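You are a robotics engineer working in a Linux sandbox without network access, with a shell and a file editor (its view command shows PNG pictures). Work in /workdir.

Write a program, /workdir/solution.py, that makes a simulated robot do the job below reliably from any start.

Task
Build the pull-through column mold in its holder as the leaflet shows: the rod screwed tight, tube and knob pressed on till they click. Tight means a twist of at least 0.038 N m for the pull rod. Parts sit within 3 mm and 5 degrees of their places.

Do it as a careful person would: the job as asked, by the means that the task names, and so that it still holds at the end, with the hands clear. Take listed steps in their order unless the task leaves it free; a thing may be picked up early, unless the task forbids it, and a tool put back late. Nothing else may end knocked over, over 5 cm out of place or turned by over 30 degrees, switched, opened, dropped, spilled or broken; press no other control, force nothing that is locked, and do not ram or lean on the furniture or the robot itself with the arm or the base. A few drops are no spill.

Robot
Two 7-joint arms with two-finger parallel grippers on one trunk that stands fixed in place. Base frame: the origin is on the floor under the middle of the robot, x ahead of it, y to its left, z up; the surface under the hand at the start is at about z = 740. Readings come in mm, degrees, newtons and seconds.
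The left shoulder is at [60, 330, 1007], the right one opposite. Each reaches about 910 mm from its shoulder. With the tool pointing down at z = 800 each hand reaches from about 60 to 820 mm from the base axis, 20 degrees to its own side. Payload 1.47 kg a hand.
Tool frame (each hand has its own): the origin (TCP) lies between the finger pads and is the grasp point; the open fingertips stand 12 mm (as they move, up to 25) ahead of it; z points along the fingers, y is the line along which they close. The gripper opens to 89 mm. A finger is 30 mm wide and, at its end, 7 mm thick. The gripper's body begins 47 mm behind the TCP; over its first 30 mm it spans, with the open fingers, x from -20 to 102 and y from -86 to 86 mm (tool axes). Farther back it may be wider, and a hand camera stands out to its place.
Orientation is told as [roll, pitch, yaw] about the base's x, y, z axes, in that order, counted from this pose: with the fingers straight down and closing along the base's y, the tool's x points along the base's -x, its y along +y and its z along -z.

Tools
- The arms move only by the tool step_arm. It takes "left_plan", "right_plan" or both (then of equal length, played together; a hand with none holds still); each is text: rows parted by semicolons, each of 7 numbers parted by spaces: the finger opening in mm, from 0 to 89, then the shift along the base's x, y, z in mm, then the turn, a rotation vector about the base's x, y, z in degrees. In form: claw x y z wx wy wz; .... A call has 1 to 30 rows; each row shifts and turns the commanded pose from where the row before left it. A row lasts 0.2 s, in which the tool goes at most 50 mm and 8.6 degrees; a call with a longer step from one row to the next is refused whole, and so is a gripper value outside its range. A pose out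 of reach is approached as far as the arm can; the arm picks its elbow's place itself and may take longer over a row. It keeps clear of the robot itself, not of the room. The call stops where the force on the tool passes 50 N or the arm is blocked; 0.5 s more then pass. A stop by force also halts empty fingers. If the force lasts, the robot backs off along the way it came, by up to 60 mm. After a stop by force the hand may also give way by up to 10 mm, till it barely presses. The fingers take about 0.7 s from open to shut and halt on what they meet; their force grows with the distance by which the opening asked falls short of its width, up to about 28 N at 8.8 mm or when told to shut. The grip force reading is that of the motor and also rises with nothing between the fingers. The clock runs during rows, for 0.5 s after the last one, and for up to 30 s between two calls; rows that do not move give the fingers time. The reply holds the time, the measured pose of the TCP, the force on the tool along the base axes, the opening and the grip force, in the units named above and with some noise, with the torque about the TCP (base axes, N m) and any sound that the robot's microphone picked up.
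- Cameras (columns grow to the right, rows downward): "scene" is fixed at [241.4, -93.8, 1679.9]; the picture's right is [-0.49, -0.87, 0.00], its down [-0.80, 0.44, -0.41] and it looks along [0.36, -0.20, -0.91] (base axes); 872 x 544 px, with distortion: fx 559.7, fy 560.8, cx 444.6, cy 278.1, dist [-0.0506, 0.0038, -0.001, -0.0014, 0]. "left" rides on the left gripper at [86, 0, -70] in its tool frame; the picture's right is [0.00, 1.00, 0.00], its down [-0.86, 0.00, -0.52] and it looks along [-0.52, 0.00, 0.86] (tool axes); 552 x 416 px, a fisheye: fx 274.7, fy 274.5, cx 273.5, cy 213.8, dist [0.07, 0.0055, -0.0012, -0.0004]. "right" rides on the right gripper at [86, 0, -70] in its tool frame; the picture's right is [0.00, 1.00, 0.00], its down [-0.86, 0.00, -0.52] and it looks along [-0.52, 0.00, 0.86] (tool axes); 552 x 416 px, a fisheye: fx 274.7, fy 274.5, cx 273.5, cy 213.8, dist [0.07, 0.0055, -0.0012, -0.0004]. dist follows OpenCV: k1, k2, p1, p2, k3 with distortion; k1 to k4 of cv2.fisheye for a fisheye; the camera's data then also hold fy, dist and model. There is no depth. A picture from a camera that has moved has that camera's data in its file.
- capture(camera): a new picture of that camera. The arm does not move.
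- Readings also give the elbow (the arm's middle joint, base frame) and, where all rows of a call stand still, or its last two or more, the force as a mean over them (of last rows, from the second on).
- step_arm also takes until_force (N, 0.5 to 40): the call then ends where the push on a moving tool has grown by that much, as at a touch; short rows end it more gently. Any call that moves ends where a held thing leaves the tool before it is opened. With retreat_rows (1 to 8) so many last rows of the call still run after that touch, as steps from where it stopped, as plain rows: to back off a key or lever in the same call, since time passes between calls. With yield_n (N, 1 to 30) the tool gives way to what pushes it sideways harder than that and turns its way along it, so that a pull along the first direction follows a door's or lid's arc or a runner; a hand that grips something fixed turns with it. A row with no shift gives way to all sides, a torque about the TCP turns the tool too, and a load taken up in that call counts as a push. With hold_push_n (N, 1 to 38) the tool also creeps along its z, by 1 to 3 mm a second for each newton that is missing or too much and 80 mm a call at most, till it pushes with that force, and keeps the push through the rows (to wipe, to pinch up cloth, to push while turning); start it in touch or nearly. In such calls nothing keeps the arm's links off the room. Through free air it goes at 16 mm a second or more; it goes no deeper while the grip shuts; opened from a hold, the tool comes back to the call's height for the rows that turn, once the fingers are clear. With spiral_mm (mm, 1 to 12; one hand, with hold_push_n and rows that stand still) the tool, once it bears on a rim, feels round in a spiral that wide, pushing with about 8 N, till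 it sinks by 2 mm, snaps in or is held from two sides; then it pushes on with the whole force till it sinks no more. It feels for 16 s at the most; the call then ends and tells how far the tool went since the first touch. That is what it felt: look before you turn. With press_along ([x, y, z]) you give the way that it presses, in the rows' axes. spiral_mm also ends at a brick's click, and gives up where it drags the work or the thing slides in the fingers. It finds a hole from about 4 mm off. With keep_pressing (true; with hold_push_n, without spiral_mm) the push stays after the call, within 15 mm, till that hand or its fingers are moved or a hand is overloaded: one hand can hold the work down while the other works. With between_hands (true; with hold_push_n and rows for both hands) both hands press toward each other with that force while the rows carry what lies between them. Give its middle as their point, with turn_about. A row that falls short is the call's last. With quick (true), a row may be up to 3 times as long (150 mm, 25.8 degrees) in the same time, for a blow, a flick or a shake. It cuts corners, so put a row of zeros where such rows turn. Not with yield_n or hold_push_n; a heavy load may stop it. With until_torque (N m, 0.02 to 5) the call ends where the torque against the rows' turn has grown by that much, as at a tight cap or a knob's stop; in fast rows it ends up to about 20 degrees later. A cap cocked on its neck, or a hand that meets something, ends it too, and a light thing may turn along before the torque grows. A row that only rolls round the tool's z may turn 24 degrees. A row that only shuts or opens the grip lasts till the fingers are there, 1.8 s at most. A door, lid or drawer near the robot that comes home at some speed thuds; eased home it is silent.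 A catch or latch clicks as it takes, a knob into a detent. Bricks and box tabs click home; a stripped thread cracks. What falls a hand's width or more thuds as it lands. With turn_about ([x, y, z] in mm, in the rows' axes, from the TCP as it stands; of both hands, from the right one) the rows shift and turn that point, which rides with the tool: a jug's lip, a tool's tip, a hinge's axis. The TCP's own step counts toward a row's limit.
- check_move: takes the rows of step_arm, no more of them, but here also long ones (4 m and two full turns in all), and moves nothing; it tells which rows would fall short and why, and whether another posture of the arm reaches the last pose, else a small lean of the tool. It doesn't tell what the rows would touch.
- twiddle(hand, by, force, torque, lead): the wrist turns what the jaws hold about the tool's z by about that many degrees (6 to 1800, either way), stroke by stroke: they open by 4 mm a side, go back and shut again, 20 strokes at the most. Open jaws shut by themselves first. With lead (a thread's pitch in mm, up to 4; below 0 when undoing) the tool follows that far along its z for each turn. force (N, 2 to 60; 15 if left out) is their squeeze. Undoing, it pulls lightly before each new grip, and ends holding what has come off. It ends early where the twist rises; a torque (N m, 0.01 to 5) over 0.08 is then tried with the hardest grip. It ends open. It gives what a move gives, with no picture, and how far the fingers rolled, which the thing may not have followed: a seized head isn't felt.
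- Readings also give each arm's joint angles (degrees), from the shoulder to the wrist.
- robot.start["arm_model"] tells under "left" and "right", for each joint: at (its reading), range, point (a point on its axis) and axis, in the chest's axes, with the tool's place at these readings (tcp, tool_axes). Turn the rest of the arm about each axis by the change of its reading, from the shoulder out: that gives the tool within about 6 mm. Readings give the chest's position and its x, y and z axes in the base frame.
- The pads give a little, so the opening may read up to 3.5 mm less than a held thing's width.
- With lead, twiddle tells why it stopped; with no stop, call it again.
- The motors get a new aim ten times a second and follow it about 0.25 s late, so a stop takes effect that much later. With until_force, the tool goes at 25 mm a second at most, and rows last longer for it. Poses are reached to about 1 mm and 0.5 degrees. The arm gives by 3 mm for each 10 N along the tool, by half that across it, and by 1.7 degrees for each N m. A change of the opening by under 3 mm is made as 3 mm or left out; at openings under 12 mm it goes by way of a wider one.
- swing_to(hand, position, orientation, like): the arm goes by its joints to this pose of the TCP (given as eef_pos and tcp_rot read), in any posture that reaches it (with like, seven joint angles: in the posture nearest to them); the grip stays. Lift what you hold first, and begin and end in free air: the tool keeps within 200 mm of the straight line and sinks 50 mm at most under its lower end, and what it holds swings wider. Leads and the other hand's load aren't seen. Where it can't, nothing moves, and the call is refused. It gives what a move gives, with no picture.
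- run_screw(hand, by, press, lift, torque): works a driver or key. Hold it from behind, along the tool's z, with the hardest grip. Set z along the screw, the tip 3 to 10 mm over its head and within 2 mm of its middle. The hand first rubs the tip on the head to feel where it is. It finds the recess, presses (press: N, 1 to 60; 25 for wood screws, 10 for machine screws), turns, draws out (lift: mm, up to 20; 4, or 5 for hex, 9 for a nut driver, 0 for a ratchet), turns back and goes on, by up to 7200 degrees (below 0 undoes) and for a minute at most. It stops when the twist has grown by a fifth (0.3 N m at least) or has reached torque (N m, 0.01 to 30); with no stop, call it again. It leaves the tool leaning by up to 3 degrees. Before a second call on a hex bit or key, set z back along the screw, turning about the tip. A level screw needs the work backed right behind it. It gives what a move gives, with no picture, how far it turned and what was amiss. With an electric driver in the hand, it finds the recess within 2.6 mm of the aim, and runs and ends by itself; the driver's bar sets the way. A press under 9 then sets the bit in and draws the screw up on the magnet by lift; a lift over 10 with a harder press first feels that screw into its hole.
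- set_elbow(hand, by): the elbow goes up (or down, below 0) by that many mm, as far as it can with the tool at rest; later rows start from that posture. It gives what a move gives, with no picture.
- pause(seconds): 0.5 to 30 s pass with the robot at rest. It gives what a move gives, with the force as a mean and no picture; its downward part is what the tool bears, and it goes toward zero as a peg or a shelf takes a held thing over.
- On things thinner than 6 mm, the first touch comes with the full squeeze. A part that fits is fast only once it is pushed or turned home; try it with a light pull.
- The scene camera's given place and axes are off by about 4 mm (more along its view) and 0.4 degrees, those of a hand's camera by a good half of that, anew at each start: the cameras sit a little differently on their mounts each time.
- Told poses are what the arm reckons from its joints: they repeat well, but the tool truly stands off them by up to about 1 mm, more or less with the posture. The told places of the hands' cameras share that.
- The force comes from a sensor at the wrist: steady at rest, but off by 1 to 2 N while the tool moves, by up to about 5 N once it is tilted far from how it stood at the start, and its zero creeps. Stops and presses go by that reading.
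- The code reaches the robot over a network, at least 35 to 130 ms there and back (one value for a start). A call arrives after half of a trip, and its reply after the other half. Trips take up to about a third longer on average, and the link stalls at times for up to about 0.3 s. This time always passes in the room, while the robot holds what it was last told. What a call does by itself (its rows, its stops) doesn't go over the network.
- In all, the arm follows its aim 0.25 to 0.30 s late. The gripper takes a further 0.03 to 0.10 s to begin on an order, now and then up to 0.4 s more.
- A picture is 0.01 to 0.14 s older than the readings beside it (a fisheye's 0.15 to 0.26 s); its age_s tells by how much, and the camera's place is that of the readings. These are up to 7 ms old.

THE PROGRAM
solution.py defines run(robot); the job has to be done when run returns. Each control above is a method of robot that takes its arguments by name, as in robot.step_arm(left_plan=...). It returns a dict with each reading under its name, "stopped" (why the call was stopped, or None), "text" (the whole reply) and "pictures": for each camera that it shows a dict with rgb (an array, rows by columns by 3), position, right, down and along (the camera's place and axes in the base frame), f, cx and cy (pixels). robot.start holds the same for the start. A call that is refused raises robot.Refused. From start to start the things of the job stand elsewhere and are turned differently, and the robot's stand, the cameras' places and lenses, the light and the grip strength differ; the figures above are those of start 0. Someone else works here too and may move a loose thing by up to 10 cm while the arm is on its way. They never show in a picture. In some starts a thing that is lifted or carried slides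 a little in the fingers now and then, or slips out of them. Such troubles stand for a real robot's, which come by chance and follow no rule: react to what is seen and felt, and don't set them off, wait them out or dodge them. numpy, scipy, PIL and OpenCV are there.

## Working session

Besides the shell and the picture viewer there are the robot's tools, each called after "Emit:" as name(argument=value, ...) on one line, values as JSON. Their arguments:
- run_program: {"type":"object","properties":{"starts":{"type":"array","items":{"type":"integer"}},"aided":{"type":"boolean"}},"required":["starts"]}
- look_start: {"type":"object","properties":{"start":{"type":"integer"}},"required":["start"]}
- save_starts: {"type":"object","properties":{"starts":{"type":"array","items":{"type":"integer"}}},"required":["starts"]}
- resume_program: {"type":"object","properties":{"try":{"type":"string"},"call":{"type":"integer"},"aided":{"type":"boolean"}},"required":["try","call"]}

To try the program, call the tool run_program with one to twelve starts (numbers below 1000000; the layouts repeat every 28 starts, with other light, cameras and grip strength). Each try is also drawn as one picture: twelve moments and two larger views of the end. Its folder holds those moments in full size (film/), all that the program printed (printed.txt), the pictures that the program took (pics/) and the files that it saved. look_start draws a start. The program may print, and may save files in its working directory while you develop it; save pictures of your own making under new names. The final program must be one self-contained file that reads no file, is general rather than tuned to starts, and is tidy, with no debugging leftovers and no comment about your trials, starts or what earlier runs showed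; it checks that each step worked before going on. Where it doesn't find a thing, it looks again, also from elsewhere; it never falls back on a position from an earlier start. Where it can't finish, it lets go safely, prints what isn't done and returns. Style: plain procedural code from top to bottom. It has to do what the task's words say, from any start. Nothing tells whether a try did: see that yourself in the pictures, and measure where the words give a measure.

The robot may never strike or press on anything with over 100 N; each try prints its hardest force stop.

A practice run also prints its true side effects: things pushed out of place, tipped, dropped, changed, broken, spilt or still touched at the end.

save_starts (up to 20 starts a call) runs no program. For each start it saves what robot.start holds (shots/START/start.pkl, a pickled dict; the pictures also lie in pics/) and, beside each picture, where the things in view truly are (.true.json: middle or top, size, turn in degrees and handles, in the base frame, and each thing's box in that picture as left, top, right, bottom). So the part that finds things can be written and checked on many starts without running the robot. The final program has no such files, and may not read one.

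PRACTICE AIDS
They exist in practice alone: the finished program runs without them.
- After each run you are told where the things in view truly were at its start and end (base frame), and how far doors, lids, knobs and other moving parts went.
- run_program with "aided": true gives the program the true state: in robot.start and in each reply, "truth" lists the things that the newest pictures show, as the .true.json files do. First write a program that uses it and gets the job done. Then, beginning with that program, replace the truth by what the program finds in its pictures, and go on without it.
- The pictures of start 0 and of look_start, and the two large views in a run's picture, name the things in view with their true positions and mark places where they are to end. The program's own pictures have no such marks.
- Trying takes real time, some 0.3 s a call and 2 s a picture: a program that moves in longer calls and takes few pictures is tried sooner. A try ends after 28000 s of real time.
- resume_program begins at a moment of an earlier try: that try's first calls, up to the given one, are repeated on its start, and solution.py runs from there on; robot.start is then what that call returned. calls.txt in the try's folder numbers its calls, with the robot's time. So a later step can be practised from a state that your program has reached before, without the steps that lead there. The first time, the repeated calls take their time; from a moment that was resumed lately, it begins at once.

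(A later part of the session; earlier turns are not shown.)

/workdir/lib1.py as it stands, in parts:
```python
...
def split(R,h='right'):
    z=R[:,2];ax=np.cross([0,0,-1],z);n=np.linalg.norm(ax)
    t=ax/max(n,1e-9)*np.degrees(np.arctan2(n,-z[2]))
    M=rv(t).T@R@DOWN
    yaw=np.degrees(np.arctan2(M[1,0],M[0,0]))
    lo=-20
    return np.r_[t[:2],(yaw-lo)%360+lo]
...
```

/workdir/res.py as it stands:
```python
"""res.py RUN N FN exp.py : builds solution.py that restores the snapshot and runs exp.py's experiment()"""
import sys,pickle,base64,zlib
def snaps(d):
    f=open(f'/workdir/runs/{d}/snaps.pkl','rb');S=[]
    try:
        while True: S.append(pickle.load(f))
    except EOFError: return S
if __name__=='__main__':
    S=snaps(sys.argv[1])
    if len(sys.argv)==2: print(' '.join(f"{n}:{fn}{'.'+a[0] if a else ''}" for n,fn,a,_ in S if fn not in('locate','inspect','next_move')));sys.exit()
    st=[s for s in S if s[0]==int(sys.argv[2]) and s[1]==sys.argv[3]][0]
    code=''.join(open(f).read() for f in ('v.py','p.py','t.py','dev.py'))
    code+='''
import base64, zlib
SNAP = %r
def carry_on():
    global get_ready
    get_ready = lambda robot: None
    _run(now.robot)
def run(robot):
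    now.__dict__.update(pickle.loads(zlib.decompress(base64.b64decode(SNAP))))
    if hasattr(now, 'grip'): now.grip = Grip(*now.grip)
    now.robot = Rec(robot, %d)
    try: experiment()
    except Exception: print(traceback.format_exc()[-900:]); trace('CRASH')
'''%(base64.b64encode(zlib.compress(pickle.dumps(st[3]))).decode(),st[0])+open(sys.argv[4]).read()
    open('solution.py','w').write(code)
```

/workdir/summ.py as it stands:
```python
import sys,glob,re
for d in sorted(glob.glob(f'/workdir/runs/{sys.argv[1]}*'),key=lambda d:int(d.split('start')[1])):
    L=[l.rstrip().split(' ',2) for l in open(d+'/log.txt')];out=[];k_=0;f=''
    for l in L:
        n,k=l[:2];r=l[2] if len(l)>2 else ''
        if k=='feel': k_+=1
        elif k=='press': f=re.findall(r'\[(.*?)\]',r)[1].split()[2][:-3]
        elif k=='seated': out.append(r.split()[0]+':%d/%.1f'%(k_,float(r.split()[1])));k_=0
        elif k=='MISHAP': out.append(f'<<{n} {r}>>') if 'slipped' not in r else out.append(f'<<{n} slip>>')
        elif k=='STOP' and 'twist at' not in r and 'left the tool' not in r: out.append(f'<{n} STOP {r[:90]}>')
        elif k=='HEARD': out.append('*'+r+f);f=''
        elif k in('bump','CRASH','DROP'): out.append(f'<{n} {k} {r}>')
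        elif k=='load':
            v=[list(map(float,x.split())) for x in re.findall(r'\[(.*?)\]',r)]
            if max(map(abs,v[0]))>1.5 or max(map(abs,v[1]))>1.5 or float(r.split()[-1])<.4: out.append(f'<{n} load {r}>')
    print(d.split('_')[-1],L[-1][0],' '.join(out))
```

Emit:
run_program(starts=[43,44,45,46,47,48,49,50,51,52,53,54])

```text
start 43: the program ran to its end; ended at 689 s after 326 calls; force stops 0; side effects: none; picture: runs/031_start43/film.png
truly, at the start (base frame, mm): foot cup middle [550.0, -171.0, 752.0], turned -78.0 degrees; pattern screen middle [614.0, -266.0, 750.0], turned 10.0 degrees; guide lid middle [488.0, -284.0, 748.0], turned 12.0 degrees; pouring cone middle [489.0, -650.0, 762.0], turned 118.0 degrees; pull rod middle [615.0, -535.0, 821.0], turned 119.0 degrees; square tube middle [488.0, -405.0, 765.0], turned -35.0 degrees; pull knob middle [466.0, -510.0, 751.0], turned -110.0 degrees; dripper middle [483.0, -40.0, 752.0], turned 90.0 degrees; dripper middle [483.0, 20.0, 752.0], turned 90.0 degrees; bottle cap middle [543.0, -70.0, 755.0], turned 90.0 degrees; dripper middle [483.0, 80.0, 752.0], turned 90.0 degrees; bottle cap middle [608.0, -70.0, 755.0], turned 90.0 degrees; bottle cap middle [673.0, -70.0, 755.0], turned 90.0 degrees; rosemary scent bottle middle [498.0, 295.0, 788.0], turned -87.0 degrees; spearmint scent bottle middle [588.0, 315.0, 788.0], turned -86.0 degrees
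truly, at the end (base frame, mm): foot cup middle [589.0, -380.0, 762.0], turned -90.0 degrees; pattern screen middle [589.0, -380.0, 765.0], turned 1.0 degrees; guide lid middle [588.0, -380.0, 861.0], turned 0.0 degrees; pouring cone middle [588.0, -380.0, 877.0], turned 127.0 degrees; pull rod middle [589.0, -380.0, 843.0], turned 116.0 degrees; square tube middle [589.0, -380.0, 809.0], turned -90.0 degrees; pull knob middle [589.0, -380.0, 921.0], turned -114.0 degrees; rosemary scent bottle middle [498.0, 295.0, 788.0], turned -87.0 degrees; notched rail middle [473.0, 505.0, 750.0], turned -90.0 degrees; spearmint scent bottle middle [588.0, 315.0, 788.0], turned -86.0 degrees; notched rail middle [525.0, 505.0, 750.0], turned -90.0 degrees; parts block middle [630.0, -563.0, 755.0], turned -61.0 degrees; light slat middle [498.0, 628.0, 749.0], turned 0.0 degrees
Mishap: the cup has slipped from the fingers.
The column mold is built.

start 44: the program ran to its end; ended at 619 s after 280 calls; force stops 0; side effects: none; picture: runs/031_start44/film.png
truly, at the start (base frame, mm): foot cup middle [684.0, -145.0, 752.0], turned -48.0 degrees; pattern screen middle [703.0, -242.0, 750.0], turned -70.0 degrees; guide lid middle [484.0, -248.0, 748.0], turned -151.0 degrees; pouring cone middle [410.0, -343.0, 762.0], turned 153.0 degrees; pull rod middle [594.0, -459.0, 821.0], turned 120.0 degrees; square tube middle [473.0, -105.0, 765.0], turned 55.0 degrees; pull knob middle [711.0, -353.0, 751.0], turned 127.0 degrees; bottle cap middle [543.0, 30.0, 755.0], turned 90.0 degrees; dripper middle [483.0, 60.0, 752.0], turned 90.0 degrees; dripper middle [483.0, 120.0, 752.0], turned 90.0 degrees; bottle cap middle [608.0, 30.0, 755.0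], turned 90.0 degrees; dripper middle [483.0, 180.0, 752.0], turned 90.0 degrees; bottle cap middle [673.0, 30.0, 755.0], turned 90.0 degrees; parts block middle [610.0, -487.0, 755.0], turned -60.0 degrees
truly, at the end (base frame, mm): foot cup middle [588.0, -280.0, 762.0], turned -90.0 degrees; pattern screen middle [589.0, -280.0, 765.0], turned 1.0 degrees; guide lid middle [588.0, -280.0, 861.0], turned -180.0 degrees; pouring cone middle [589.0, -280.0, 877.0], turned 157.0 degrees; pull rod middle [589.0, -280.0, 843.0], turned 118.0 degrees; square tube middle [588.0, -280.0, 809.0], turned 90.0 degrees; pull knob middle [589.0, -280.0, 921.0], turned 173.0 degrees; rosemary scent bottle middle [498.0, 395.0, 788.0], turned -87.0 degrees; parts block middle [610.0, -487.0, 755.0], turned -60.0 degrees; spearmint scent bottle middle [588.0, 415.0, 788.0], turned -86.0 degrees; dripper middle [483.0, 180.0, 752.0], turned 90.0 degrees; notched rail middle [473.0, 605.0, 750.0], turned -90.0 degrees; eucalyptus scent bottle middle [683.0, 385.0, 788.0], turned -96.0 degrees; notched rail middle [525.0, 605.0, 750.0], turned -90.0 degrees; dripper middle [483.0, 120.0, 752.0], turned 90.0 degrees
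The column mold is built.

start 45: the program ran to its end; ended at 722 s after 320 calls; force stops 0; side effects: none; picture: runs/031_start45/film.png
truly, at the start (base frame, mm): foot cup middle [590.0, -112.0, 752.0], turned -3.0 degrees; pattern screen middle [714.0, -108.0, 750.0], turned -129.0 degrees; guide lid middle [796.0, -246.0, 748.0], turned 25.0 degrees; pouring cone middle [576.0, -557.0, 762.0], turned 133.0 degrees; pull rod middle [704.0, -435.0, 821.0], turned 84.0 degrees; square tube middle [746.0, -371.0, 765.0], turned -93.0 degrees; pull knob middle [613.0, -361.0, 751.0], turned -159.0 degrees; dripper middle [583.0, 60.0, 752.0], turned 90.0 degrees; dripper middle [583.0, 120.0, 752.0], turned 90.0 degrees; bottle cap middle [643.0, 30.0, 755.0], turned 90.0 degrees; dripper middle [583.0, 180.0, 752.0], turned 90.0 degrees; bottle cap middle [708.0, 30.0, 755.0], turned 90.0 degrees; parts block middle [700.0, -467.0, 755.0], turned -96.0 degrees; bottle cap middle [773.0, 30.0, 755.0], turned 90.0 degrees
truly, at the end (base frame, mm): foot cup middle [688.0, -280.0, 762.0], turned 0.0 degrees; pattern screen middle [688.0, -280.0, 765.0], turned -90.0 degrees; guide lid middle [688.0, -280.0, 861.0], turned 180.0 degrees; pouring cone middle [688.0, -280.0, 877.0], turned 136.0 degrees; pull rod middle [688.0, -280.0, 843.0], turned 83.0 degrees; square tube middle [688.0, -280.0, 809.0], turned -90.0 degrees; pull knob middle [688.0, -280.0, 921.0], turned -164.0 degrees; rosemary scent bottle middle [598.0, 395.0, 788.0], turned -87.0 degrees; parts block middle [700.0, -466.0, 755.0], turned -96.0 degrees; spearmint scent bottle middle [688.0, 415.0, 788.0], turned -86.0 degrees
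Mishap: the cup has slipped from the fingers.
The column mold is built.

start 46: the program ran to its end; ended at 699 s after 316 calls; force stops 0; side effects: none; picture: runs/031_start46/film.png
truly, at the start (base frame, mm): foot cup middle [453.0, -224.0, 752.0], turned 124.0 degrees; pattern screen middle [679.0, -196.0, 750.0], turned -80.0 degrees; guide lid middle [419.0, -417.0, 748.0], turned 157.0 degrees; pouring cone middle [598.0, -518.0, 762.0], turned 172.0 degrees; pull rod middle [670.0, -336.0, 821.0], turned 64.0 degrees; square tube middle [648.0, -92.0, 765.0], turned -80.0 degrees; pull knob middle [520.0, -470.0, 751.0], turned 83.0 degrees; bottle cap middle [543.0, 30.0, 755.0], turned 90.0 degrees; dripper middle [483.0, 60.0, 752.0], turned 90.0 degrees; dripper middle [483.0, 120.0, 752.0], turned 90.0 degrees; bottle cap middle [608.0, 30.0, 755.0], turned 90.0 degrees; dripper middle [483.0, 180.0, 752.0], turned 90.0 degrees; bottle cap middle [673.0, 30.0, 755.0], turned 90.0 degrees
truly, at the end (base frame, mm): foot cup middle [588.0, -280.0, 762.0], turned 90.0 degrees; pattern screen middle [589.0, -280.0, 765.0], turned -89.0 degrees; guide lid middle [588.0, -280.0, 861.0], turned -180.0 degrees; pouring cone middle [589.0, -280.0, 877.0], turned 165.0 degrees; pull rod middle [589.0, -280.0, 843.0], turned 65.0 degrees; square tube middle [588.0, -280.0, 809.0], turned 90.0 degrees; pull knob middle [589.0, -280.0, 921.0], turned 89.0 degrees; rosemary scent bottle middle [498.0, 395.0, 788.0], turned -87.0 degrees; spearmint scent bottle middle [588.0, 415.0, 788.0], turned -86.0 degrees; parts block middle [656.0, -365.0, 755.0], turned -116.0 degrees; dripper middle [483.0, 180.0, 752.0], turned 90.0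 degrees; notched rail middle [473.0, 605.0, 750.0], turned -90.0 degrees; eucalyptus scent bottle middle [683.0, 385.0, 788.0], turned -96.0 degrees; notched rail middle [525.0, 605.0, 750.0], turned -90.0 degrees; dripper middle [483.0, 120.0, 752.0], turned 90.0 degrees
The column mold is built.

start 47: the program ran to its end; ended at 671 s after 299 calls; force stops 0; side effects: none; picture: runs/031_start47/film.png
truly, at the start (base frame, mm): foot cup middle [505.0, -47.0, 752.0], turned 153.0 degrees; pattern screen middle [699.0, -485.0, 750.0], turned -57.0 degrees; guide lid middle [446.0, -416.0, 748.0], turned -39.0 degrees; pouring cone middle [684.0, -144.0, 762.0], turned 59.0 degrees; pull rod middle [596.0, -400.0, 821.0], turned 66.0 degrees; square tube middle [410.0, -151.0, 765.0], turned -130.0 degrees; pull knob middle [673.0, -317.0, 751.0], turned -42.0 degrees; bottle cap middle [543.0, 30.0, 755.0], turned 90.0 degrees; dripper middle [483.0, 60.0, 752.0], turned 90.0 degrees; dripper middle [483.0, 120.0, 752.0], turned 90.0 degrees; bottle cap middle [608.0, 30.0, 755.0], turned 90.0 degrees; parts block middle [583.0, -430.0, 755.0], turned -114.0 degrees; dripper middle [483.0, 180.0, 752.0], turned 90.0 degrees; bottle cap middle [673.0, 30.0, 755.0], turned 90.0 degrees
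truly, at the end (base frame, mm): foot cup middle [589.0, -280.0, 762.0], turned 90.0 degrees; pattern screen middle [588.0, -280.0, 765.0], turned -89.0 degrees; guide lid middle [588.0, -280.0, 861.0], turned 0.0 degrees; pouring cone middle [588.0, -280.0, 877.0], turned 60.0 degrees; pull rod middle [588.0, -280.0, 843.0], turned 70.0 degrees; square tube middle [589.0, -280.0, 809.0], turned -90.0 degrees; pull knob middle [588.0, -280.0, 921.0], turned -40.0 degrees; rosemary scent bottle middle [498.0, 395.0, 788.0], turned -87.0 degrees; parts block middle [583.0, -430.0, 755.0], turned -114.0 degrees; spearmint scent bottle middle [588.0, 415.0, 788.0], turned -86.0 degrees; dripper middle [483.0, 180.0, 752.0], turned 90.0 degrees; notched rail middle [473.0, 605.0, 750.0], turned -90.0 degrees; eucalyptus scent bottle middle [683.0, 385.0, 788.0], turned -96.0 degrees; notched rail middle [525.0, 605.0, 750.0], turned -90.0 degrees; dripper middle [483.0, 120.0, 752.0], turned 90.0 degrees
The column mold is built.

start 48: the program ran to its end; ended at 715 s after 342 calls; force stops 0; side effects: none; picture: runs/031_start48/film.png
truly, at the start (base frame, mm): foot cup middle [452.0, -251.0, 752.0], turned 145.0 degrees; pattern screen middle [622.0, -81.0, 750.0], turned -89.0 degrees; guide lid middle [436.0, -485.0, 748.0], turned 3.0 degrees; pouring cone middle [750.0, -413.0, 757.0], turned 107.0 degrees; pull rod middle [653.0, -377.0, 821.0], turned 100.0 degrees; square tube middle [701.0, -160.0, 765.0], turned -123.0 degrees; pull knob middle [479.0, -384.0, 751.0], turned -126.0 degrees; rosemary scent bottle middle [498.0, 395.0, 788.0], turned -87.0 degrees; spearmint scent bottle middle [588.0, 415.0, 788.0], turned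 -86.0 degrees; notched rail middle [473.0, 605.0, 750.0], turned -90.0 degrees; notched rail middle [525.0, 605.0, 750.0], turned -90.0 degrees; eucalyptus scent bottle middle [683.0, 385.0, 788.0], turned -96.0 degrees; dripper middle [483.0, 180.0, 752.0], turned 90.0 degrees; light slat middle [498.0, 728.0, 749.0], turned 0.0 degrees
truly, at the end (base frame, mm): foot cup middle [588.0, -280.0, 762.0], turned 180.0 degrees; pattern screen middle [589.0, -279.0, 765.0], turned -89.0 degrees; guide lid middle [588.0, -279.0, 861.0], turned 0.0 degrees; pouring cone middle [588.0, -279.0, 877.0], turned 45.0 degrees; pull rod middle [589.0, -279.0, 843.0], turned 104.0 degrees; square tube middle [588.0, -280.0, 809.0], turned 90.0 degrees; pull knob middle [589.0, -279.0, 921.0], turned -133.0 degrees; rosemary scent bottle middle [498.0, 395.0, 788.0], turned -87.0 degrees; spearmint scent bottle middle [588.0, 415.0, 788.0], turned -86.0 degrees; parts block middle [658.0, -409.0, 755.0], turned -80.0 degrees; dripper middle [483.0, 180.0, 752.0], turned 90.0 degrees; notched rail middle [473.0, 605.0, 750.0], turned -90.0 degrees; notched rail middle [525.0, 605.0, 750.0], turned -90.0 degrees; eucalyptus scent bottle middle [683.0, 385.0, 788.0], turned -96.0 degrees; dripper middle [483.0, 120.0, 752.0], turned 90.0 degrees
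The column mold is built.

start 49: the program ran to its end; ended at 716 s after 344 calls; force stops 0; side effects: none; picture: runs/031_start49/film.png
truly, at the start (base frame, mm): foot cup middle [447.0, -311.0, 752.0], turned 84.0 degrees; pattern screen middle [709.0, -257.0, 750.0], turned -110.0 degrees; guide lid middle [664.0, -136.0, 748.0], turned -76.0 degrees; pouring cone middle [518.0, -306.0, 757.0], turned 61.0 degrees; pull rod middle [531.0, -372.0, 821.0], turned 95.0 degrees; square tube middle [431.0, -55.0, 765.0], turned -41.0 degrees; pull knob middle [502.0, -147.0, 751.0], turned 154.0 degrees; parts block middle [534.0, -403.0, 755.0], turned -85.0 degrees; dripper middle [483.0, 60.0, 752.0], turned 90.0 degrees; bottle cap middle [543.0, 30.0, 755.0], turned 90.0 degrees; dripper middle [483.0, 120.0, 752.0], turned 90.0 degrees; bottle cap middle [608.0, 30.0, 755.0], turned 90.0 degrees; dripper middle [483.0, 180.0, 752.0], turned 90.0 degrees; bottle cap middle [673.0, 30.0, 755.0], turned 90.0 degrees
truly, at the end (base frame, mm): foot cup middle [589.0, -279.0, 762.0], turned 90.0 degrees; pattern screen middle [589.0, -279.0, 765.0], turned -179.0 degrees; guide lid middle [588.0, -279.0, 861.0], turned -90.0 degrees; pouring cone middle [589.0, -279.0, 877.0], turned -15.0 degrees; pull rod middle [589.0, -279.0, 843.0], turned 96.0 degrees; square tube middle [589.0, -279.0, 809.0], turned -90.0 degrees; pull knob middle [589.0, -279.0, 921.0], turned 144.0 degrees; rosemary scent bottle middle [498.0, 395.0, 788.0], turned -87.0 degrees; parts block middle [534.0, -403.0, 755.0], turned -85.0 degrees; spearmint scent bottle middle [588.0, 415.0, 788.0], turned -86.0 degrees; dripper middle [483.0, 180.0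, 752.0], turned 90.0 degrees; notched rail middle [473.0, 605.0, 750.0], turned -90.0 degrees; notched rail middle [525.0, 605.0, 750.0], turned -90.0 degrees; eucalyptus scent bottle middle [683.0, 385.0, 788.0], turned -96.0 degrees; dripper middle [483.0, 120.0, 752.0], turned 90.0 degrees
Mishap: the fingers did not close on the lid.
The column mold is built.

start 50: the program ran to its end; ended at 636 s after 292 calls; force stops 0; side effects: none; picture: runs/031_start50/film.png
truly, at the start (base frame, mm): foot cup middle [424.0, -317.0, 752.0], turned 82.0 degrees; pattern screen middle [646.0, -142.0, 750.0], turned -68.0 degrees; guide lid middle [503.0, -453.0, 748.0], turned -37.0 degrees; pouring cone middle [696.0, -462.0, 762.0], turned -135.0 degrees; pull rod middle [646.0, -426.0, 821.0], turned 70.0 degrees; square tube middle [484.0, -56.0, 765.0], turned -89.0 degrees; pull knob middle [460.0, -530.0, 751.0], turned 78.0 degrees; bottle cap middle [543.0, 30.0, 755.0], turned 90.0 degrees; dripper middle [483.0, 60.0, 752.0], turned 90.0 degrees; bottle cap middle [608.0, 30.0, 755.0], turned 90.0 degrees; dripper middle [483.0, 120.0, 752.0], turned 90.0 degrees; bottle cap middle [673.0, 30.0, 755.0], turned 90.0 degrees; dripper middle [483.0, 180.0, 752.0], turned 90.0 degrees; parts block middle [635.0, -456.0, 755.0], turned -110.0 degrees
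truly, at the end (base frame, mm): foot cup middle [588.0, -280.0, 762.0], turned 90.0 degrees; pattern screen middle [589.0, -280.0, 765.0], turned -89.0 degrees; guide lid middle [588.0, -279.0, 861.0], turned 0.0 degrees; pouring cone middle [589.0, -280.0, 877.0], turned -120.0 degrees; pull rod middle [589.0, -280.0, 843.0], turned 71.0 degrees; square tube middle [588.0, -280.0, 809.0], turned 90.0 degrees; pull knob middle [589.0, -280.0, 921.0], turned 85.0 degrees; rosemary scent bottle middle [498.0, 395.0, 788.0], turned -87.0 degrees; spearmint scent bottle middle [588.0, 415.0, 788.0], turned -86.0 degrees; parts block middle [635.0, -456.0, 755.0], turned -110.0 degrees; dripper middle [483.0, 180.0, 752.0], turned 90.0 degrees; notched rail middle [473.0, 605.0, 750.0], turned -90.0 degrees; eucalyptus scent bottle middle [683.0, 385.0, 788.0], turned -96.0 degrees; notched rail middle [525.0, 605.0, 750.0], turned -90.0 degrees; dripper middle [483.0, 120.0, 752.0], turned 90.0 degrees
The column mold is built.

start 51: the program ran to its end; ended at 805 s after 399 calls; force stops 0; side effects: none; picture: runs/031_start51/film.png
truly, at the start (base frame, mm): foot cup middle [653.0, -274.0, 752.0], turned 82.0 degrees; pattern screen middle [549.0, -191.0, 750.0], turned 166.0 degrees; guide lid middle [436.0, -334.0, 748.0], turned 154.0 degrees; pouring cone middle [525.0, -315.0, 762.0], turned 109.0 degrees; pull rod middle [573.0, -534.0, 821.0], turned 112.0 degrees; square tube middle [707.0, -376.0, 765.0], turned -178.0 degrees; pull knob middle [488.0, -423.0, 751.0], turned 10.0 degrees; dripper middle [483.0, -40.0, 752.0], turned 90.0 degrees; bottle cap middle [543.0, -70.0, 755.0], turned 90.0 degrees; dripper middle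 [483.0, 20.0, 752.0], turned 90.0 degrees; bottle cap middle [608.0, -70.0, 755.0], turned 90.0 degrees; dripper middle [483.0, 80.0, 752.0], turned 90.0 degrees; bottle cap middle [673.0, -70.0, 755.0], turned 90.0 degrees; parts block middle [585.0, -563.0, 755.0], turned -68.0 degrees; rosemary scent bottle middle [498.0, 295.0, 788.0], turned -87.0 degrees
truly, at the end (base frame, mm): foot cup middle [588.0, -380.0, 762.0], turned 90.0 degrees; pattern screen middle [588.0, -380.0, 765.0], turned 180.0 degrees; guide lid middle [588.0, -380.0, 861.0], turned 180.0 degrees; pouring cone middle [588.0, -380.0, 877.0], turned 117.0 degrees; pull rod middle [588.0, -380.0, 843.0], turned 112.0 degrees; square tube middle [588.0, -380.0, 809.0], turned -90.0 degrees; pull knob middle [588.0, -380.0, 921.0], turned 17.0 degrees; rosemary scent bottle middle [498.0, 295.0, 788.0], turned -87.0 degrees; parts block middle [585.0, -563.0, 755.0], turned -68.0 degrees; notched rail middle [473.0, 505.0, 750.0], turned -90.0 degrees; spearmint scent bottle middle [588.0, 315.0, 788.0], turned -86.0 degrees; notched rail middle [525.0, 505.0, 750.0], turned -90.0 degrees; light slat middle [498.0, 628.0, 749.0], turned 0.0 degrees
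Mishap: the tube has not clicked home.
Mishap: the lid is no longer where it was.
The column mold is built.

start 52: the program ran to its end; ended at 1093 s after 471 calls; force stops 0; side effects: none; picture: runs/031_start52/film.png
truly, at the start (base frame, mm): foot cup middle [458.0, -207.0, 752.0], turned 125.0 degrees; pattern screen middle [665.0, -389.0, 750.0], turned 70.0 degrees; guide lid middle [389.0, -429.0, 748.0], turned -86.0 degrees; pouring cone middle [570.0, -282.0, 772.0], turned -91.0 degrees; pull rod middle [586.0, -419.0, 821.0], turned 92.0 degrees; square tube middle [559.0, -80.0, 765.0], turned 126.0 degrees; pull knob middle [697.0, -273.0, 751.0], turned -81.0 degrees; bottle cap middle [543.0, 30.0, 755.0], turned 90.0 degrees; dripper middle [483.0, 60.0, 752.0], turned 90.0 degrees; bottle cap middle [608.0, 30.0, 755.0], turned 90.0 degrees; dripper middle [483.0, 120.0, 752.0], turned 90.0 degrees; bottle cap middle [673.0, 30.0, 755.0], turned 90.0 degrees; dripper middle [483.0, 180.0, 752.0], turned 90.0 degrees; parts block middle [587.0, -451.0, 755.0], turned -88.0 degrees
truly, at the end (base frame, mm): foot cup middle [589.0, -279.0, 762.0], turned 90.0 degrees; pattern screen middle [589.0, -279.0, 765.0], turned 91.0 degrees; guide lid middle [588.0, -279.0, 861.0], turned -90.0 degrees; pouring cone middle [588.0, -279.0, 877.0], turned 89.0 degrees; pull rod middle [589.0, -279.0, 843.0], turned 96.0 degrees; square tube middle [589.0, -279.0, 809.0], turned -90.0 degrees; pull knob middle [589.0, -279.0, 921.0], turned -137.0 degrees; rosemary scent bottle middle [498.0, 395.0, 788.0], turned -87.0 degrees; parts block middle [587.0, -451.0, 755.0], turned -88.0 degrees; spearmint scent bottle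 middle [588.0, 415.0, 788.0], turned -86.0 degrees; dripper middle [483.0, 180.0, 752.0], turned 90.0 degrees; notched rail middle [473.0, 605.0, 750.0], turned -90.0 degrees; eucalyptus scent bottle middle [683.0, 385.0, 788.0], turned -96.0 degrees; notched rail middle [525.0, 605.0, 750.0], turned -90.0 degrees; dripper middle [483.0, 120.0, 752.0], turned 90.0 degrees
Mishap: the cone is no longer where it was.
Mishap: the fingers met something on their way to the screen.
Mishap: the tube is no longer where it was.
The column mold is built.

start 53: the program ran to its end; ended at 679 s after 317 calls; force stops 0; side effects: none; picture: runs/031_start53/film.png
truly, at the start (base frame, mm): foot cup middle [667.0, -139.0, 752.0], turned 34.0 degrees; pattern screen middle [491.0, -254.0, 750.0], turned 32.0 degrees; guide lid middle [651.0, -401.0, 748.0], turned -74.0 degrees; pouring cone middle [571.0, -337.0, 762.0], turned 47.0 degrees; pull rod middle [784.0, -409.0, 821.0], turned 124.0 degrees; square tube middle [797.0, -169.0, 765.0], turned -2.0 degrees; pull knob middle [623.0, -230.0, 751.0], turned 6.0 degrees; dripper middle [583.0, 60.0, 752.0], turned 90.0 degrees; bottle cap middle [643.0, 30.0, 755.0], turned 90.0 degrees; dripper middle [583.0, 120.0, 752.0], turned 90.0 degrees; dripper middle [583.0, 180.0, 752.0], turned 90.0 degrees; bottle cap middle [708.0, 30.0, 755.0], turned 90.0 degrees; bottle cap middle [773.0, 30.0, 755.0], turned 90.0 degrees
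truly, at the end (base frame, mm): foot cup middle [688.0, -280.0, 762.0], turned 0.0 degrees; pattern screen middle [689.0, -279.0, 765.0], turned 0.0 degrees; guide lid middle [688.0, -280.0, 861.0], turned -90.0 degrees; pouring cone middle [688.0, -280.0, 877.0], turned 42.0 degrees; pull rod middle [689.0, -279.0, 843.0], turned 129.0 degrees; square tube middle [688.0, -280.0, 809.0], turned -90.0 degrees; pull knob middle [689.0, -279.0, 921.0], turned 17.0 degrees; rosemary scent bottle middle [598.0, 395.0, 788.0], turned -87.0 degrees; spearmint scent bottle middle [688.0, 415.0, 788.0], turned -86.0 degrees
Mishap: the fingers did not close on the screen.
The column mold is built.

start 54: the program ran to its end; ended at 707 s after 321 calls; force stops 0; side effects: none; picture: runs/031_start54/film.png
truly, at the start (base frame, mm): foot cup middle [505.0, -410.0, 752.0], turned 3.0 degrees; pattern screen middle [729.0, -231.0, 750.0], turned 121.0 degrees; guide lid middle [659.0, -323.0, 748.0], turned 2.0 degrees; pouring cone middle [696.0, -465.0, 762.0], turned -179.0 degrees; pull rod middle [618.0, -396.0, 821.0], turned 107.0 degrees; square tube middle [377.0, -224.0, 765.0], turned 12.0 degrees; pull knob middle [729.0, -357.0, 751.0], turned -114.0 degrees; bottle cap middle [543.0, 30.0, 755.0], turned 90.0 degrees; dripper middle [483.0, 60.0, 752.0], turned 90.0 degrees; bottle cap middle [608.0, 30.0, 755.0], turned 90.0 degrees; dripper middle [483.0, 120.0, 752.0], turned 90.0 degrees; bottle cap middle [673.0, 30.0, 755.0], turned 90.0 degrees; dripper middle [483.0, 180.0, 752.0], turned 90.0 degrees; parts block middle [628.0, -427.0, 755.0], turned -73.0 degrees
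truly, at the end (base frame, mm): foot cup middle [588.0, -280.0, 762.0], turned 90.0 degrees; pattern screen middle [589.0, -280.0, 765.0], turned 179.0 degrees; guide lid middle [588.0, -280.0, 861.0], turned 0.0 degrees; pouring cone middle [589.0, -280.0, 877.0], turned 176.0 degrees; pull rod middle [589.0, -280.0, 843.0], turned 107.0 degrees; square tube middle [588.0, -280.0, 809.0], turned -90.0 degrees; pull knob middle [589.0, -280.0, 921.0], turned -174.0 degrees; rosemary scent bottle middle [498.0, 395.0, 788.0], turned -87.0 degrees; spearmint scent bottle middle [588.0, 415.0, 788.0], turned -86.0 degrees; parts block middle [628.0, -427.0, 755.0], turned -73.0 degrees; dripper middle [483.0, 180.0, 752.0], turned 90.0 degrees; notched rail middle [473.0, 605.0, 750.0], turned -90.0 degrees; eucalyptus scent bottle middle [683.0, 385.0, 788.0], turned -96.0 degrees; notched rail middle [525.0, 605.0, 750.0], turned -90.0 degrees; dripper middle [483.0, 120.0, 752.0], turned 90.0 degrees
Mishap: the cup has slipped from the fingers.
The column mold is built.
```

```bash
cd /workdir; python summ.py 031; grep -v " route \| feel " runs/031_start51/log.txt | sed -n '/plan tube/,/plan lid/p' | cut -c1-170
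```

```text
start43 324 <<39 slip>> <73 load cup [-0.16 -0.11 10.38] [-0.06 -0.77 0.01] 0.67> cup:4/-1.3 screen:1/-0.1 <129 load rod [-1.04 -0.01 16.20] [-0.02 -0.07 0.00] 0.75> rod:1/1.3 tube:2/-0.2 *snap30 lid:1/2.5 cone:2/0.1 knob:1/0.4 *snap14
start44 278 cup:1/-0.7 screen:2/0.0 <94 load rod [-1.99 0.09 15.98] [-0.03 -0.04 -0.00] 0.81> rod:1/0.3 <137 load tube [1.02 0.23 3.57] [-0.01 -0.18 0.03] 0.98> tube:1/0.3 *snap18 lid:1/3.3 cone:1/0.2 knob:1/0.2 *snap19
start45 318 <<39 slip>> cup:1/-0.1 <103 load screen [-0.12 0.04 -0.10] [-0.00 -0.00 -0.04] 0.38> screen:2/0.3 rod:1/0.0 tube:3/1.1 *snap25 lid:1/3.3 cone:2/1.0 knob:2/0.6 *snap13
start46 314 <42 load cup [-0.33 0.02 5.87] [-0.04 -0.24 0.08] 0.60> cup:5/-1.1 screen:6/-0.2 rod:1/-0.6 tube:6/0.2 *snap28 lid:1/1.9 cone:1/0.6 knob:1/0.1 *snap24
start47 297 cup:1/-1.1 screen:2/0.0 rod:2/-0.5 <140 load tube [-2.56 -0.21 5.22] [-0.03 1.16 0.05] 0.61> tube:7/-2.6 *snap23 lid:1/2.0 cone:1/-0.0 knob:1/0.4 *snap17
start48 340 cup:1/-0.9 screen:1/-0.2 rod:1/-0.8 <136 load tube [-5.83 -0.27 5.77] [0.04 -2.70 -0.07] 0.89> tube:9/-0.1 *snap26 lid:1/3.1 cone:5/0.8 knob:1/0.3 *snap23
start49 342 cup:1/-0.6 screen:2/-0.2 rod:1/0.1 <137 load tube [-7.46 0.17 6.00] [-0.06 0.42 0.02] 0.87> tube:3/-2.7 *snap22 <<192 the fingers did not close on the lid>> <224 load lid [-0.24 0.23 2.58] [0.01 0.36 0.00] 0.71> lid:1/0.2 cone:8/1.9 <296 load knob [0.52 0.28 -3.90] [0.01 0.42 0.00] 0.76> knob:7/0.6 *snap14
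start50 290 cup:1/-0.4 screen:1/0.1 rod:1/-0.6 tube:5/-0.2 *snap24 lid:1/2.3 cone:1/0.2 knob:1/0.4 *snap22
start51 397 cup:4/-1.0 screen:1/-0.1 rod:1/-0.2 tube:4/-0.8 *snap15 <<221 the tube has not clicked home>> <<271 the lid is no longer where it was>> lid:1/1.6 cone:2/-0.3 knob:1/0.4 *snap22
start52 469 cup:3/-0.5 <<63 the cone is no longer where it was>> <142 load screen [-0.31 0.07 -0.10] [0.01 0.00 -0.10] 0.39> screen:5/1.0 <158 bump [-0.36 0.66 -1.50] [-1.50 0.00 6.20]> <<159 the fingers met something on their way to the screen>> rod:1/-0.2 <<226 the tube is no longer where it was>> tube:4/-1.3 *snap22 lid:1/3.0 cone:14/-0.2 knob:1/0.8 *snap15
start53 315 cup:1/-0.8 <<65 the fingers did not close on the screen>> screen:3/0.0 rod:1/0.1 <170 load tube [-2.65 -0.11 4.85] [0.06 -1.87 -0.03] 0.95> tube:1/0.1 *snap10 <217 load lid [1.61 0.06 0.77] [-0.01 -0.02 0.01] 0.53> lid:1/1.9 cone:2/0.2 knob:1/0.3 *snap25
start54 319 <<40 slip>> cup:2/-0.7 screen:2/-0.0 rod:1/-0.2 tube:3/-1.3 *snap18 lid:1/3.0 cone:2/0.5 knob:1/0.3 *snap16
130 plan tube inf None
130 plan tube 4.63 ([687.22 -390.20 773.11 215.08 8.62 -12.28] 64 [523.05 -171.05 773.11 135.00 -10.61 -10.61] 64 [-7.36 0.00 73.97])
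130 plan tube 3.48 ([562.87 -210.87 776.09 135.00 31.82 31.82] 64 [587.88 -369.45 843.09 89.70 -45.00 0.23] 64 [10.34 0.00 82.34])
133 locate tube [0.02 -0.45 -0.98] [0.09 -0.30 0.03] 1.00 0.91 [0.84]
137 gripped tube 49.90 27.70 [0.30 -0.60 -0.20] [-1.43 0.30 7.75]
141 slid? tube 268.87 158.67 [-0.91 0.00 0.95] [-2.78 0.00]
141 load tube [0.03 -0.44 0.79] [-0.02 -0.13 -0.09] 0.82
165 near_seat rod [-0.09 0.09 -7.27] [0.24 -0.12 -0.01] (0.69 0.79 0.68) 0.66 [0.13]
165 stock lid (2.08) ([435.78 -333.76 748.75] 0.00 64.16)
165 stock knob (1.76) ([487.60 -422.56 751.75] 0.00 -4.21)
165 stock block (1.50) ([584.34 -563.06 755.75] 0.00 111.84)
165 stock cone (2.13) ([524.46 -315.17 762.75] 0.00 -4.07)
165 near_seat tube [-0.50 0.37 13.51] [0.13 0.29 -0.34] (0.24 0.28) -0.14 [0.02]
165 stock tube (1.89 1.64 0.60) ([539.22 -187.83 765.75] 90.00 -44.98)
165 plan tube 3.46 ([503.39 -152.02 773.06 135.02 -42.41 -42.44] 64 [587.78 -387.10 861.42 89.70 30.00 -0.16] 64 [-7.31 0.00 100.66])
168 locate tube [0.81 -0.48 -0.70] [-0.31 0.05 0.06] 0.75 1.02 [0.86]
172 gripped tube 49.90 27.60 [0.00 1.00 -1.90] [-6.21 -0.38 3.26]
176 slid? tube 461.49 400.88 [-1.00 0.00 2.00] [0.00 0.00]
176 load tube [-0.68 0.22 1.06] [0.09 0.12 0.01] 0.85
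176 rim cup [-0.04 0.02 0.22 0.01 0.01 -0.01 0.11 0.08 0.00 0.00 -0.05] [0.95 1.00]
181 slid? tube 422.25 399.73 [0.00 -0.00 0.00] [0.00 0.00]
181 load tube [0.17 -0.05 -0.20] [0.07 0.17 -0.05] 0.83
181 rim cup [0.00 0.00 0.00 0.01 0.02 -0.01 -0.15 -0.14 0.00 0.00 -0.09] [0.83 0.57]
192 slid? tube 366.93 358.99 [0.00 0.00 -0.00] [0.00 0.00]
192 load tube [0.17 0.00 -0.06] [0.01 0.12 -0.02] 0.84
192 seated tube -0.77 [0.10 -1.90 0.80]
201 near_seat tube [0.60 -0.24 -0.90] [-0.20 -0.90 -0.02] (0.76 0.45) 1.08 [0.54]
205 press tube [0.00 0.00 0.00 0.00 0.00 0.00] [-0.10 0.20 0.60] 43.60 
206 press tube [-0.30 -0.10 -0.10 0.00 -0.07 -0.21] [0.30 0.20 2.80] 43.60 
207 press tube [0.50 -0.10 -0.20 0.00 -0.00 -0.14] [-0.80 0.20 6.00] 44.00 
208 press tube [0.60 0.00 -0.30 -0.10 -0.00 -0.28] [-1.10 0.20 8.80] 44.00 
209 press tube [0.80 -0.10 -0.50 -0.10 0.07 -0.07] [-0.70 0.10 11.40] 44.40 
210 press tube [0.90 -0.20 -0.60 -0.10 0.07 -0.07] [-1.00 0.10 12.90] 44.40 
211 press tube [0.60 -0.10 -1.00 -0.10 -0.00 -0.28] [-0.80 0.00 15.80] 44.90 
212 HEARD snap
212 press tube [-0.20 0.80 -1.80 -0.00 -0.07 0.07] [-3.50 0.60 18.70] 41.10 snap
213 STOP stopped in row 4 (right hand): the held thing left the tool; the commanded pose is now the measured one
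221 near_seat tube [2.05 -1.47 -2.12] [-0.65 -1.25 -0.12] (0.81 0.39) 1.12 [0.50]
221 MISHAP the tube has not clicked home
241 near_seat rod [-0.28 -0.11 -6.82] [0.29 0.15 0.01] (0.59 0.69 0.58) 0.52 [0.27]
241 stock lid (2.09) ([436.08 -333.68 748.75] 0.00 64.14)
241 stock knob (1.64) ([487.79 -422.53 751.75] 0.00 -4.19)
241 stock block (1.50) ([584.37 -562.90 755.75] 0.00 111.55)
241 stock cone (2.20) ([524.85 -314.76 762.75] 0.00 1.11)
241 near_seat tube [0.03 -0.28 -2.04] [-0.02 -0.12 0.03] (0.94 0.51) 1.34 [0.74]
241 stock tube (1.59 1.41 1.98) ([587.71 -380.11 808.72] 0.12 -0.41)
245 press tube [0.00 0.00 0.00 0.00 0.00 0.00] [-0.10 0.30 0.40] 44.00 
246 press tube [0.10 0.00 -0.10 0.00 -0.07 -0.07] [-1.00 0.30 3.40] 44.00 
247 press tube [0.40 -0.10 -0.30 0.10 -0.07 -0.07] [-2.40 0.10 6.90] 44.40 
248 press tube [0.20 0.00 -0.40 0.10 -0.00 -0.14] [-2.00 0.30 9.50] 44.40 
249 press tube [0.10 0.20 -0.50 0.10 -0.00 -0.28] [-2.50 -0.50 12.70] 44.90 
250 press tube [0.40 0.00 0.20 0.20 -0.00 0.00] [-1.20 0.00 12.90] 39.60 
251 press tube [0.50 0.20 -0.20 0.40 -0.14 -0.14] [-3.70 0.00 19.10] 41.10 
252 press tube [0.30 0.20 -0.30 0.40 -0.21 -0.35] [-3.30 -0.10 21.10] 41.10 
253 press tube [0.50 0.00 -0.40 0.30 -0.00 -0.14] [-2.50 0.50 23.90] 41.60 
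254 press tube [0.40 0.00 -0.50 0.30 0.07 -0.21] [-2.70 0.20 26.80] 42.00 
255 press tube [0.40 -0.10 -0.70 0.30 0.07 -0.21] [-2.40 0.80 27.90] 42.00 
256 press tube [0.30 0.10 -0.80 0.30 -0.00 -0.42] [-3.00 0.30 30.90] 42.50 
257 press tube [0.50 0.10 -0.20 0.40 -0.21 -0.07] [-2.70 0.00 34.60] 39.20 
258 press tube [0.60 0.30 -2.10 0.40 -0.21 -0.21] [-3.50 0.40 37.40] 47.30 
259 press tube [0.50 0.10 -2.50 0.30 0.14 -0.28] [-2.40 0.10 39.20] 49.30 
260 STOP stopped in row 5 (right hand): the held thing left the tool; the commanded pose is now the measured one
268 near_seat tube [1.77 -1.23 -1.88] [-0.55 -1.17 0.37] (0.83 0.41) 1.15 [0.52]
268 plan lid 1.17 ([436.08 -333.68 765.33 154.14 -0.00 0.00] 64 [587.50 -380.12 878.30 179.93 0.00 -0.00] 64 [0.00 0.00 24.58])
```

```bash
cd /workdir && grep -v " route " runs/031_start52/log.txt | sed -n '/plan screen/,/plan rod/p' | tail -42 | cut -c1-170; echo; cat > r13.py <<'EOF'
import glob,re,numpy as np,pickle
from res import snaps
mid=dict(cup=12.5,screen=10,rod=77.5,tube=50,lid=8,cone=22,knob=11)
D={}
for d in sorted(glob.glob('runs/029*')+glob.glob('runs/03*')):
    if not glob.glob(d+'/snaps.pkl'): continue
    I={(s[0],s[2][0]) for s in snaps(d[5:]) if s[1]=='inspect'}
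    for l in open(d+'/log.txt'):
        w=l.split()
        if w[1]=='near_seat' and any(0<int(w[0])-n<12 and k==w[2] for n,k in I):
            o,t=[np.array(list(map(float,x.split()))) for x in re.findall(r'\[(.*?)\]',l)[:2]]
            m=o[:2]+mid[w[2]]*np.radians([t[1],-t[0]])
            D.setdefault(w[2],[]).append((np.hypot(*o[:2]),np.hypot(*m),o[2],np.hypot(*t[:2])))
for k,v in D.items():
    v=np.array(v);print(k,len(v),'base',np.sort(v[:,0])[-3:].round(2),'mid',np.sort(v[:,1])[-3:].round(2),'z',np.sort(v[:,2])[[0,1,len(v)//2,-3,-2,-1]].round(2),'tilt',np.sort(v[:,3])[-3:].round(2))
EOF
python r13.py
```

```text
118 stock screen (2.11 1.88 0.67) ([492.61 -579.07 748.86] 0.00 -0.80)
118 stock cone (0.72 1.29) ([621.05 -371.82 771.84] 141.03 -115.00)
118 plan screen 0.90 ([492.61 -579.07 771.83 179.20 0.00 0.00] 29 [587.82 -278.36 786.83 180.02 0.00 -0.00] 22 [0.00 0.00 32.97])
121 locate screen [0.20 -1.19 0.31] [-0.02 0.50 0.72] 0.85 2.10 [0.73]
125 gripped screen 14.70 27.70 [0.40 0.20 0.10] [-0.29 -0.24 0.36]
129 slid? screen 294.51 318.59 [0.61 0.00 -2.01] [2.70 0.00]
129 load screen [-0.45 -0.06 -0.48] [-0.00 0.03 0.17] 0.72
129 rim cup [0.09 -0.01 -0.19 0.00 0.00 0.00 0.28 -0.06 0.00 0.01 -0.04] [0.73 0.46]
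132 feel screen (0.00 0.00 0.00) (0.24 0.23 0.06 3.28) [0.20 0.00 -0.10]
134 feel screen (-0.60 0.00 0.00) (-0.84 -0.45 0.06 3.77) [0.10 -0.10 -0.30]
136 feel screen (0.40 -0.60 0.00) (0.80 -0.46 -0.44 4.27) [0.10 0.10 -0.30]
138 feel screen (-0.40 0.60 0.00) (-0.40 0.93 0.06 3.97) [0.50 -0.30 -0.20]
140 feel screen (-0.20 0.00 0.40) (-0.79 -0.40 0.56 0.77) [0.20 -0.10 0.10]
142 slid? screen 80.96 89.83 [-1.00 -0.00 1.00] [0.00 0.00]
142 load screen [-0.31 0.07 -0.10] [0.01 0.00 -0.10] 0.39
142 seated screen 0.97 [0.20 0.00 0.10]
151 near_seat screen [0.75 -0.56 2.71] [0.25 -0.27 0.40] (0.85 0.86) 1.92 [0.56]
151 plan screen 1.12 ([588.69 -279.13 791.54 180.39 0.25 -0.27] 29 [588.10 -278.42 788.83 179.99 0.00 -0.00] 22 [0.00 0.00 34.97])
154 locate screen [-0.01 -0.12 -0.04] [-0.03 0.38 0.53] 0.71 1.24 [0.46]
158 bump [-0.36 0.66 -1.50] [-1.50 0.00 6.20]
159 MISHAP the fingers met something on their way to the screen
180 near_seat cup [-0.50 -0.66 -0.76] [-0.49 0.07 0.31] (0.82 0.64) 1.83 [0.61]
180 stock lid (1.91) ([389.38 -428.14 746.86] 0.00 4.06)
180 stock knob (1.65) ([696.39 -270.94 749.86] 0.00 -0.04)
180 stock tube (1.65) ([557.78 -78.61 763.86] 90.00 -74.87)
180 stock block (1.28) ([586.97 -449.82 753.86] 0.00 92.46)
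180 stock cone (0.63) ([613.24 -396.16 755.91] 62.00 80.69)
180 stock rod (0) False
180 near_seat screen [-0.53 -0.57 0.32] [-0.12 0.20 0.28] (0.67 0.70) 1.32 [0.39]
180 stock screen (0.66 0.68 1.39) ([587.61 -278.96 764.17] 0.24 0.26)
180 stock block (1.28) ([586.97 -449.82 753.86] 0.00 92.46)
180 stock cone (0.70 0) ([626.29 -381.57 755.91] 62.00 177.56)
180 line [481.90 50.73 813.43] [0.03 -0.21 0.98] 0.38 [483.28 49.81 811.64] 12.32 0.34 0.01
180 line [508.17 155.83 800.94] [0.44 -0.44 0.78] 0.36 [506.10 157.04 800.77] 40.42 0.35 0.03
180 line [511.21 102.07 804.64] [0.47 -0.28 0.84] 0.34 [510.20 103.18 801.15] 33.97 0.32 -0.01
180 line [750.55 -400.35 815.92] [-0.10 -0.31 0.94] 0.30 [749.69 -402.87 814.40] 18.81 0.30 -0.05
180 line [567.51 79.51 809.11] [-0.27 -0.27 0.92] 0.29 [566.35 79.28 808.93] 21.99 0.27 -0.08
180 line [225.56 -420.59 812.49] [-0.18 -0.24 -0.95] 0.28 [225.62 -422.04 810.24] 19.04 0.36 0.02
180 line [231.18 -712.80 800.43] [0.60 -0.07 0.80] 0.26 [228.41 -712.78 802.35] 35.15 0.23 -0.10
180 line [513.38 96.19 804.63] [-0.48 0.40 -0.78] 0.23 [514.49 94.54 806.62] 37.63 0.38 0.07
180 stock rod (1.76 0.86) ([586.19 -418.28 820.13] 0.16 0.00)
180 plan rod 0.75 ([586.01 -418.26 884.40 180.00 -0.02 -0.16] 22 [587.65 -278.94 911.63 180.26 0.00 -0.00] 22 [0.00 0.00 141.77])

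cup 30 base [0.69 0.74 0.76] mid [0.65 0.69 0.75] z [-1.6  -1.16 -0.37 -0.08  0.04  0.21] tilt [0.33 0.34 0.4 ]
screen 30 base [1.13 1.26 1.4 ] mid [1.18 1.2  1.3 ] z [-0.56 -0.45 -0.18  0.23  0.25  2.71] tilt [0.75 0.78 0.92]
rod 60 base [1.27 1.29 1.4 ] mid [1.07 1.15 1.17] z [-6.66 -6.6  -0.79  0.21  0.34  0.35] tilt [0.48 0.48 0.52]
tube 61 base [2.2  2.22 2.52] mid [1.26 1.32 1.39] z [-2.49 -2.38 -1.43 -0.43 -0.41 -0.35] tilt [1.45 1.51 1.58]
lid 30 base [0.87 0.9  1.01] mid [0.76 0.8  1.  ] z [-0.79 -0.71 -0.04  0.4   0.41  0.66] tilt [0.98 1.02 1.02]
cone 30 base [1.23 1.31 1.48] mid [0.97 1.   1.11] z [-0.54 -0.37  0.28  0.71  0.85  0.91] tilt [1.15 1.16 1.17]
knob 60 base [0.99 1.15 1.19] mid [0.95 1.06 1.14] z [-1.74 -1.56 -0.65  0.12  0.32  0.4 ] tilt [0.83 0.83 0.93]
```

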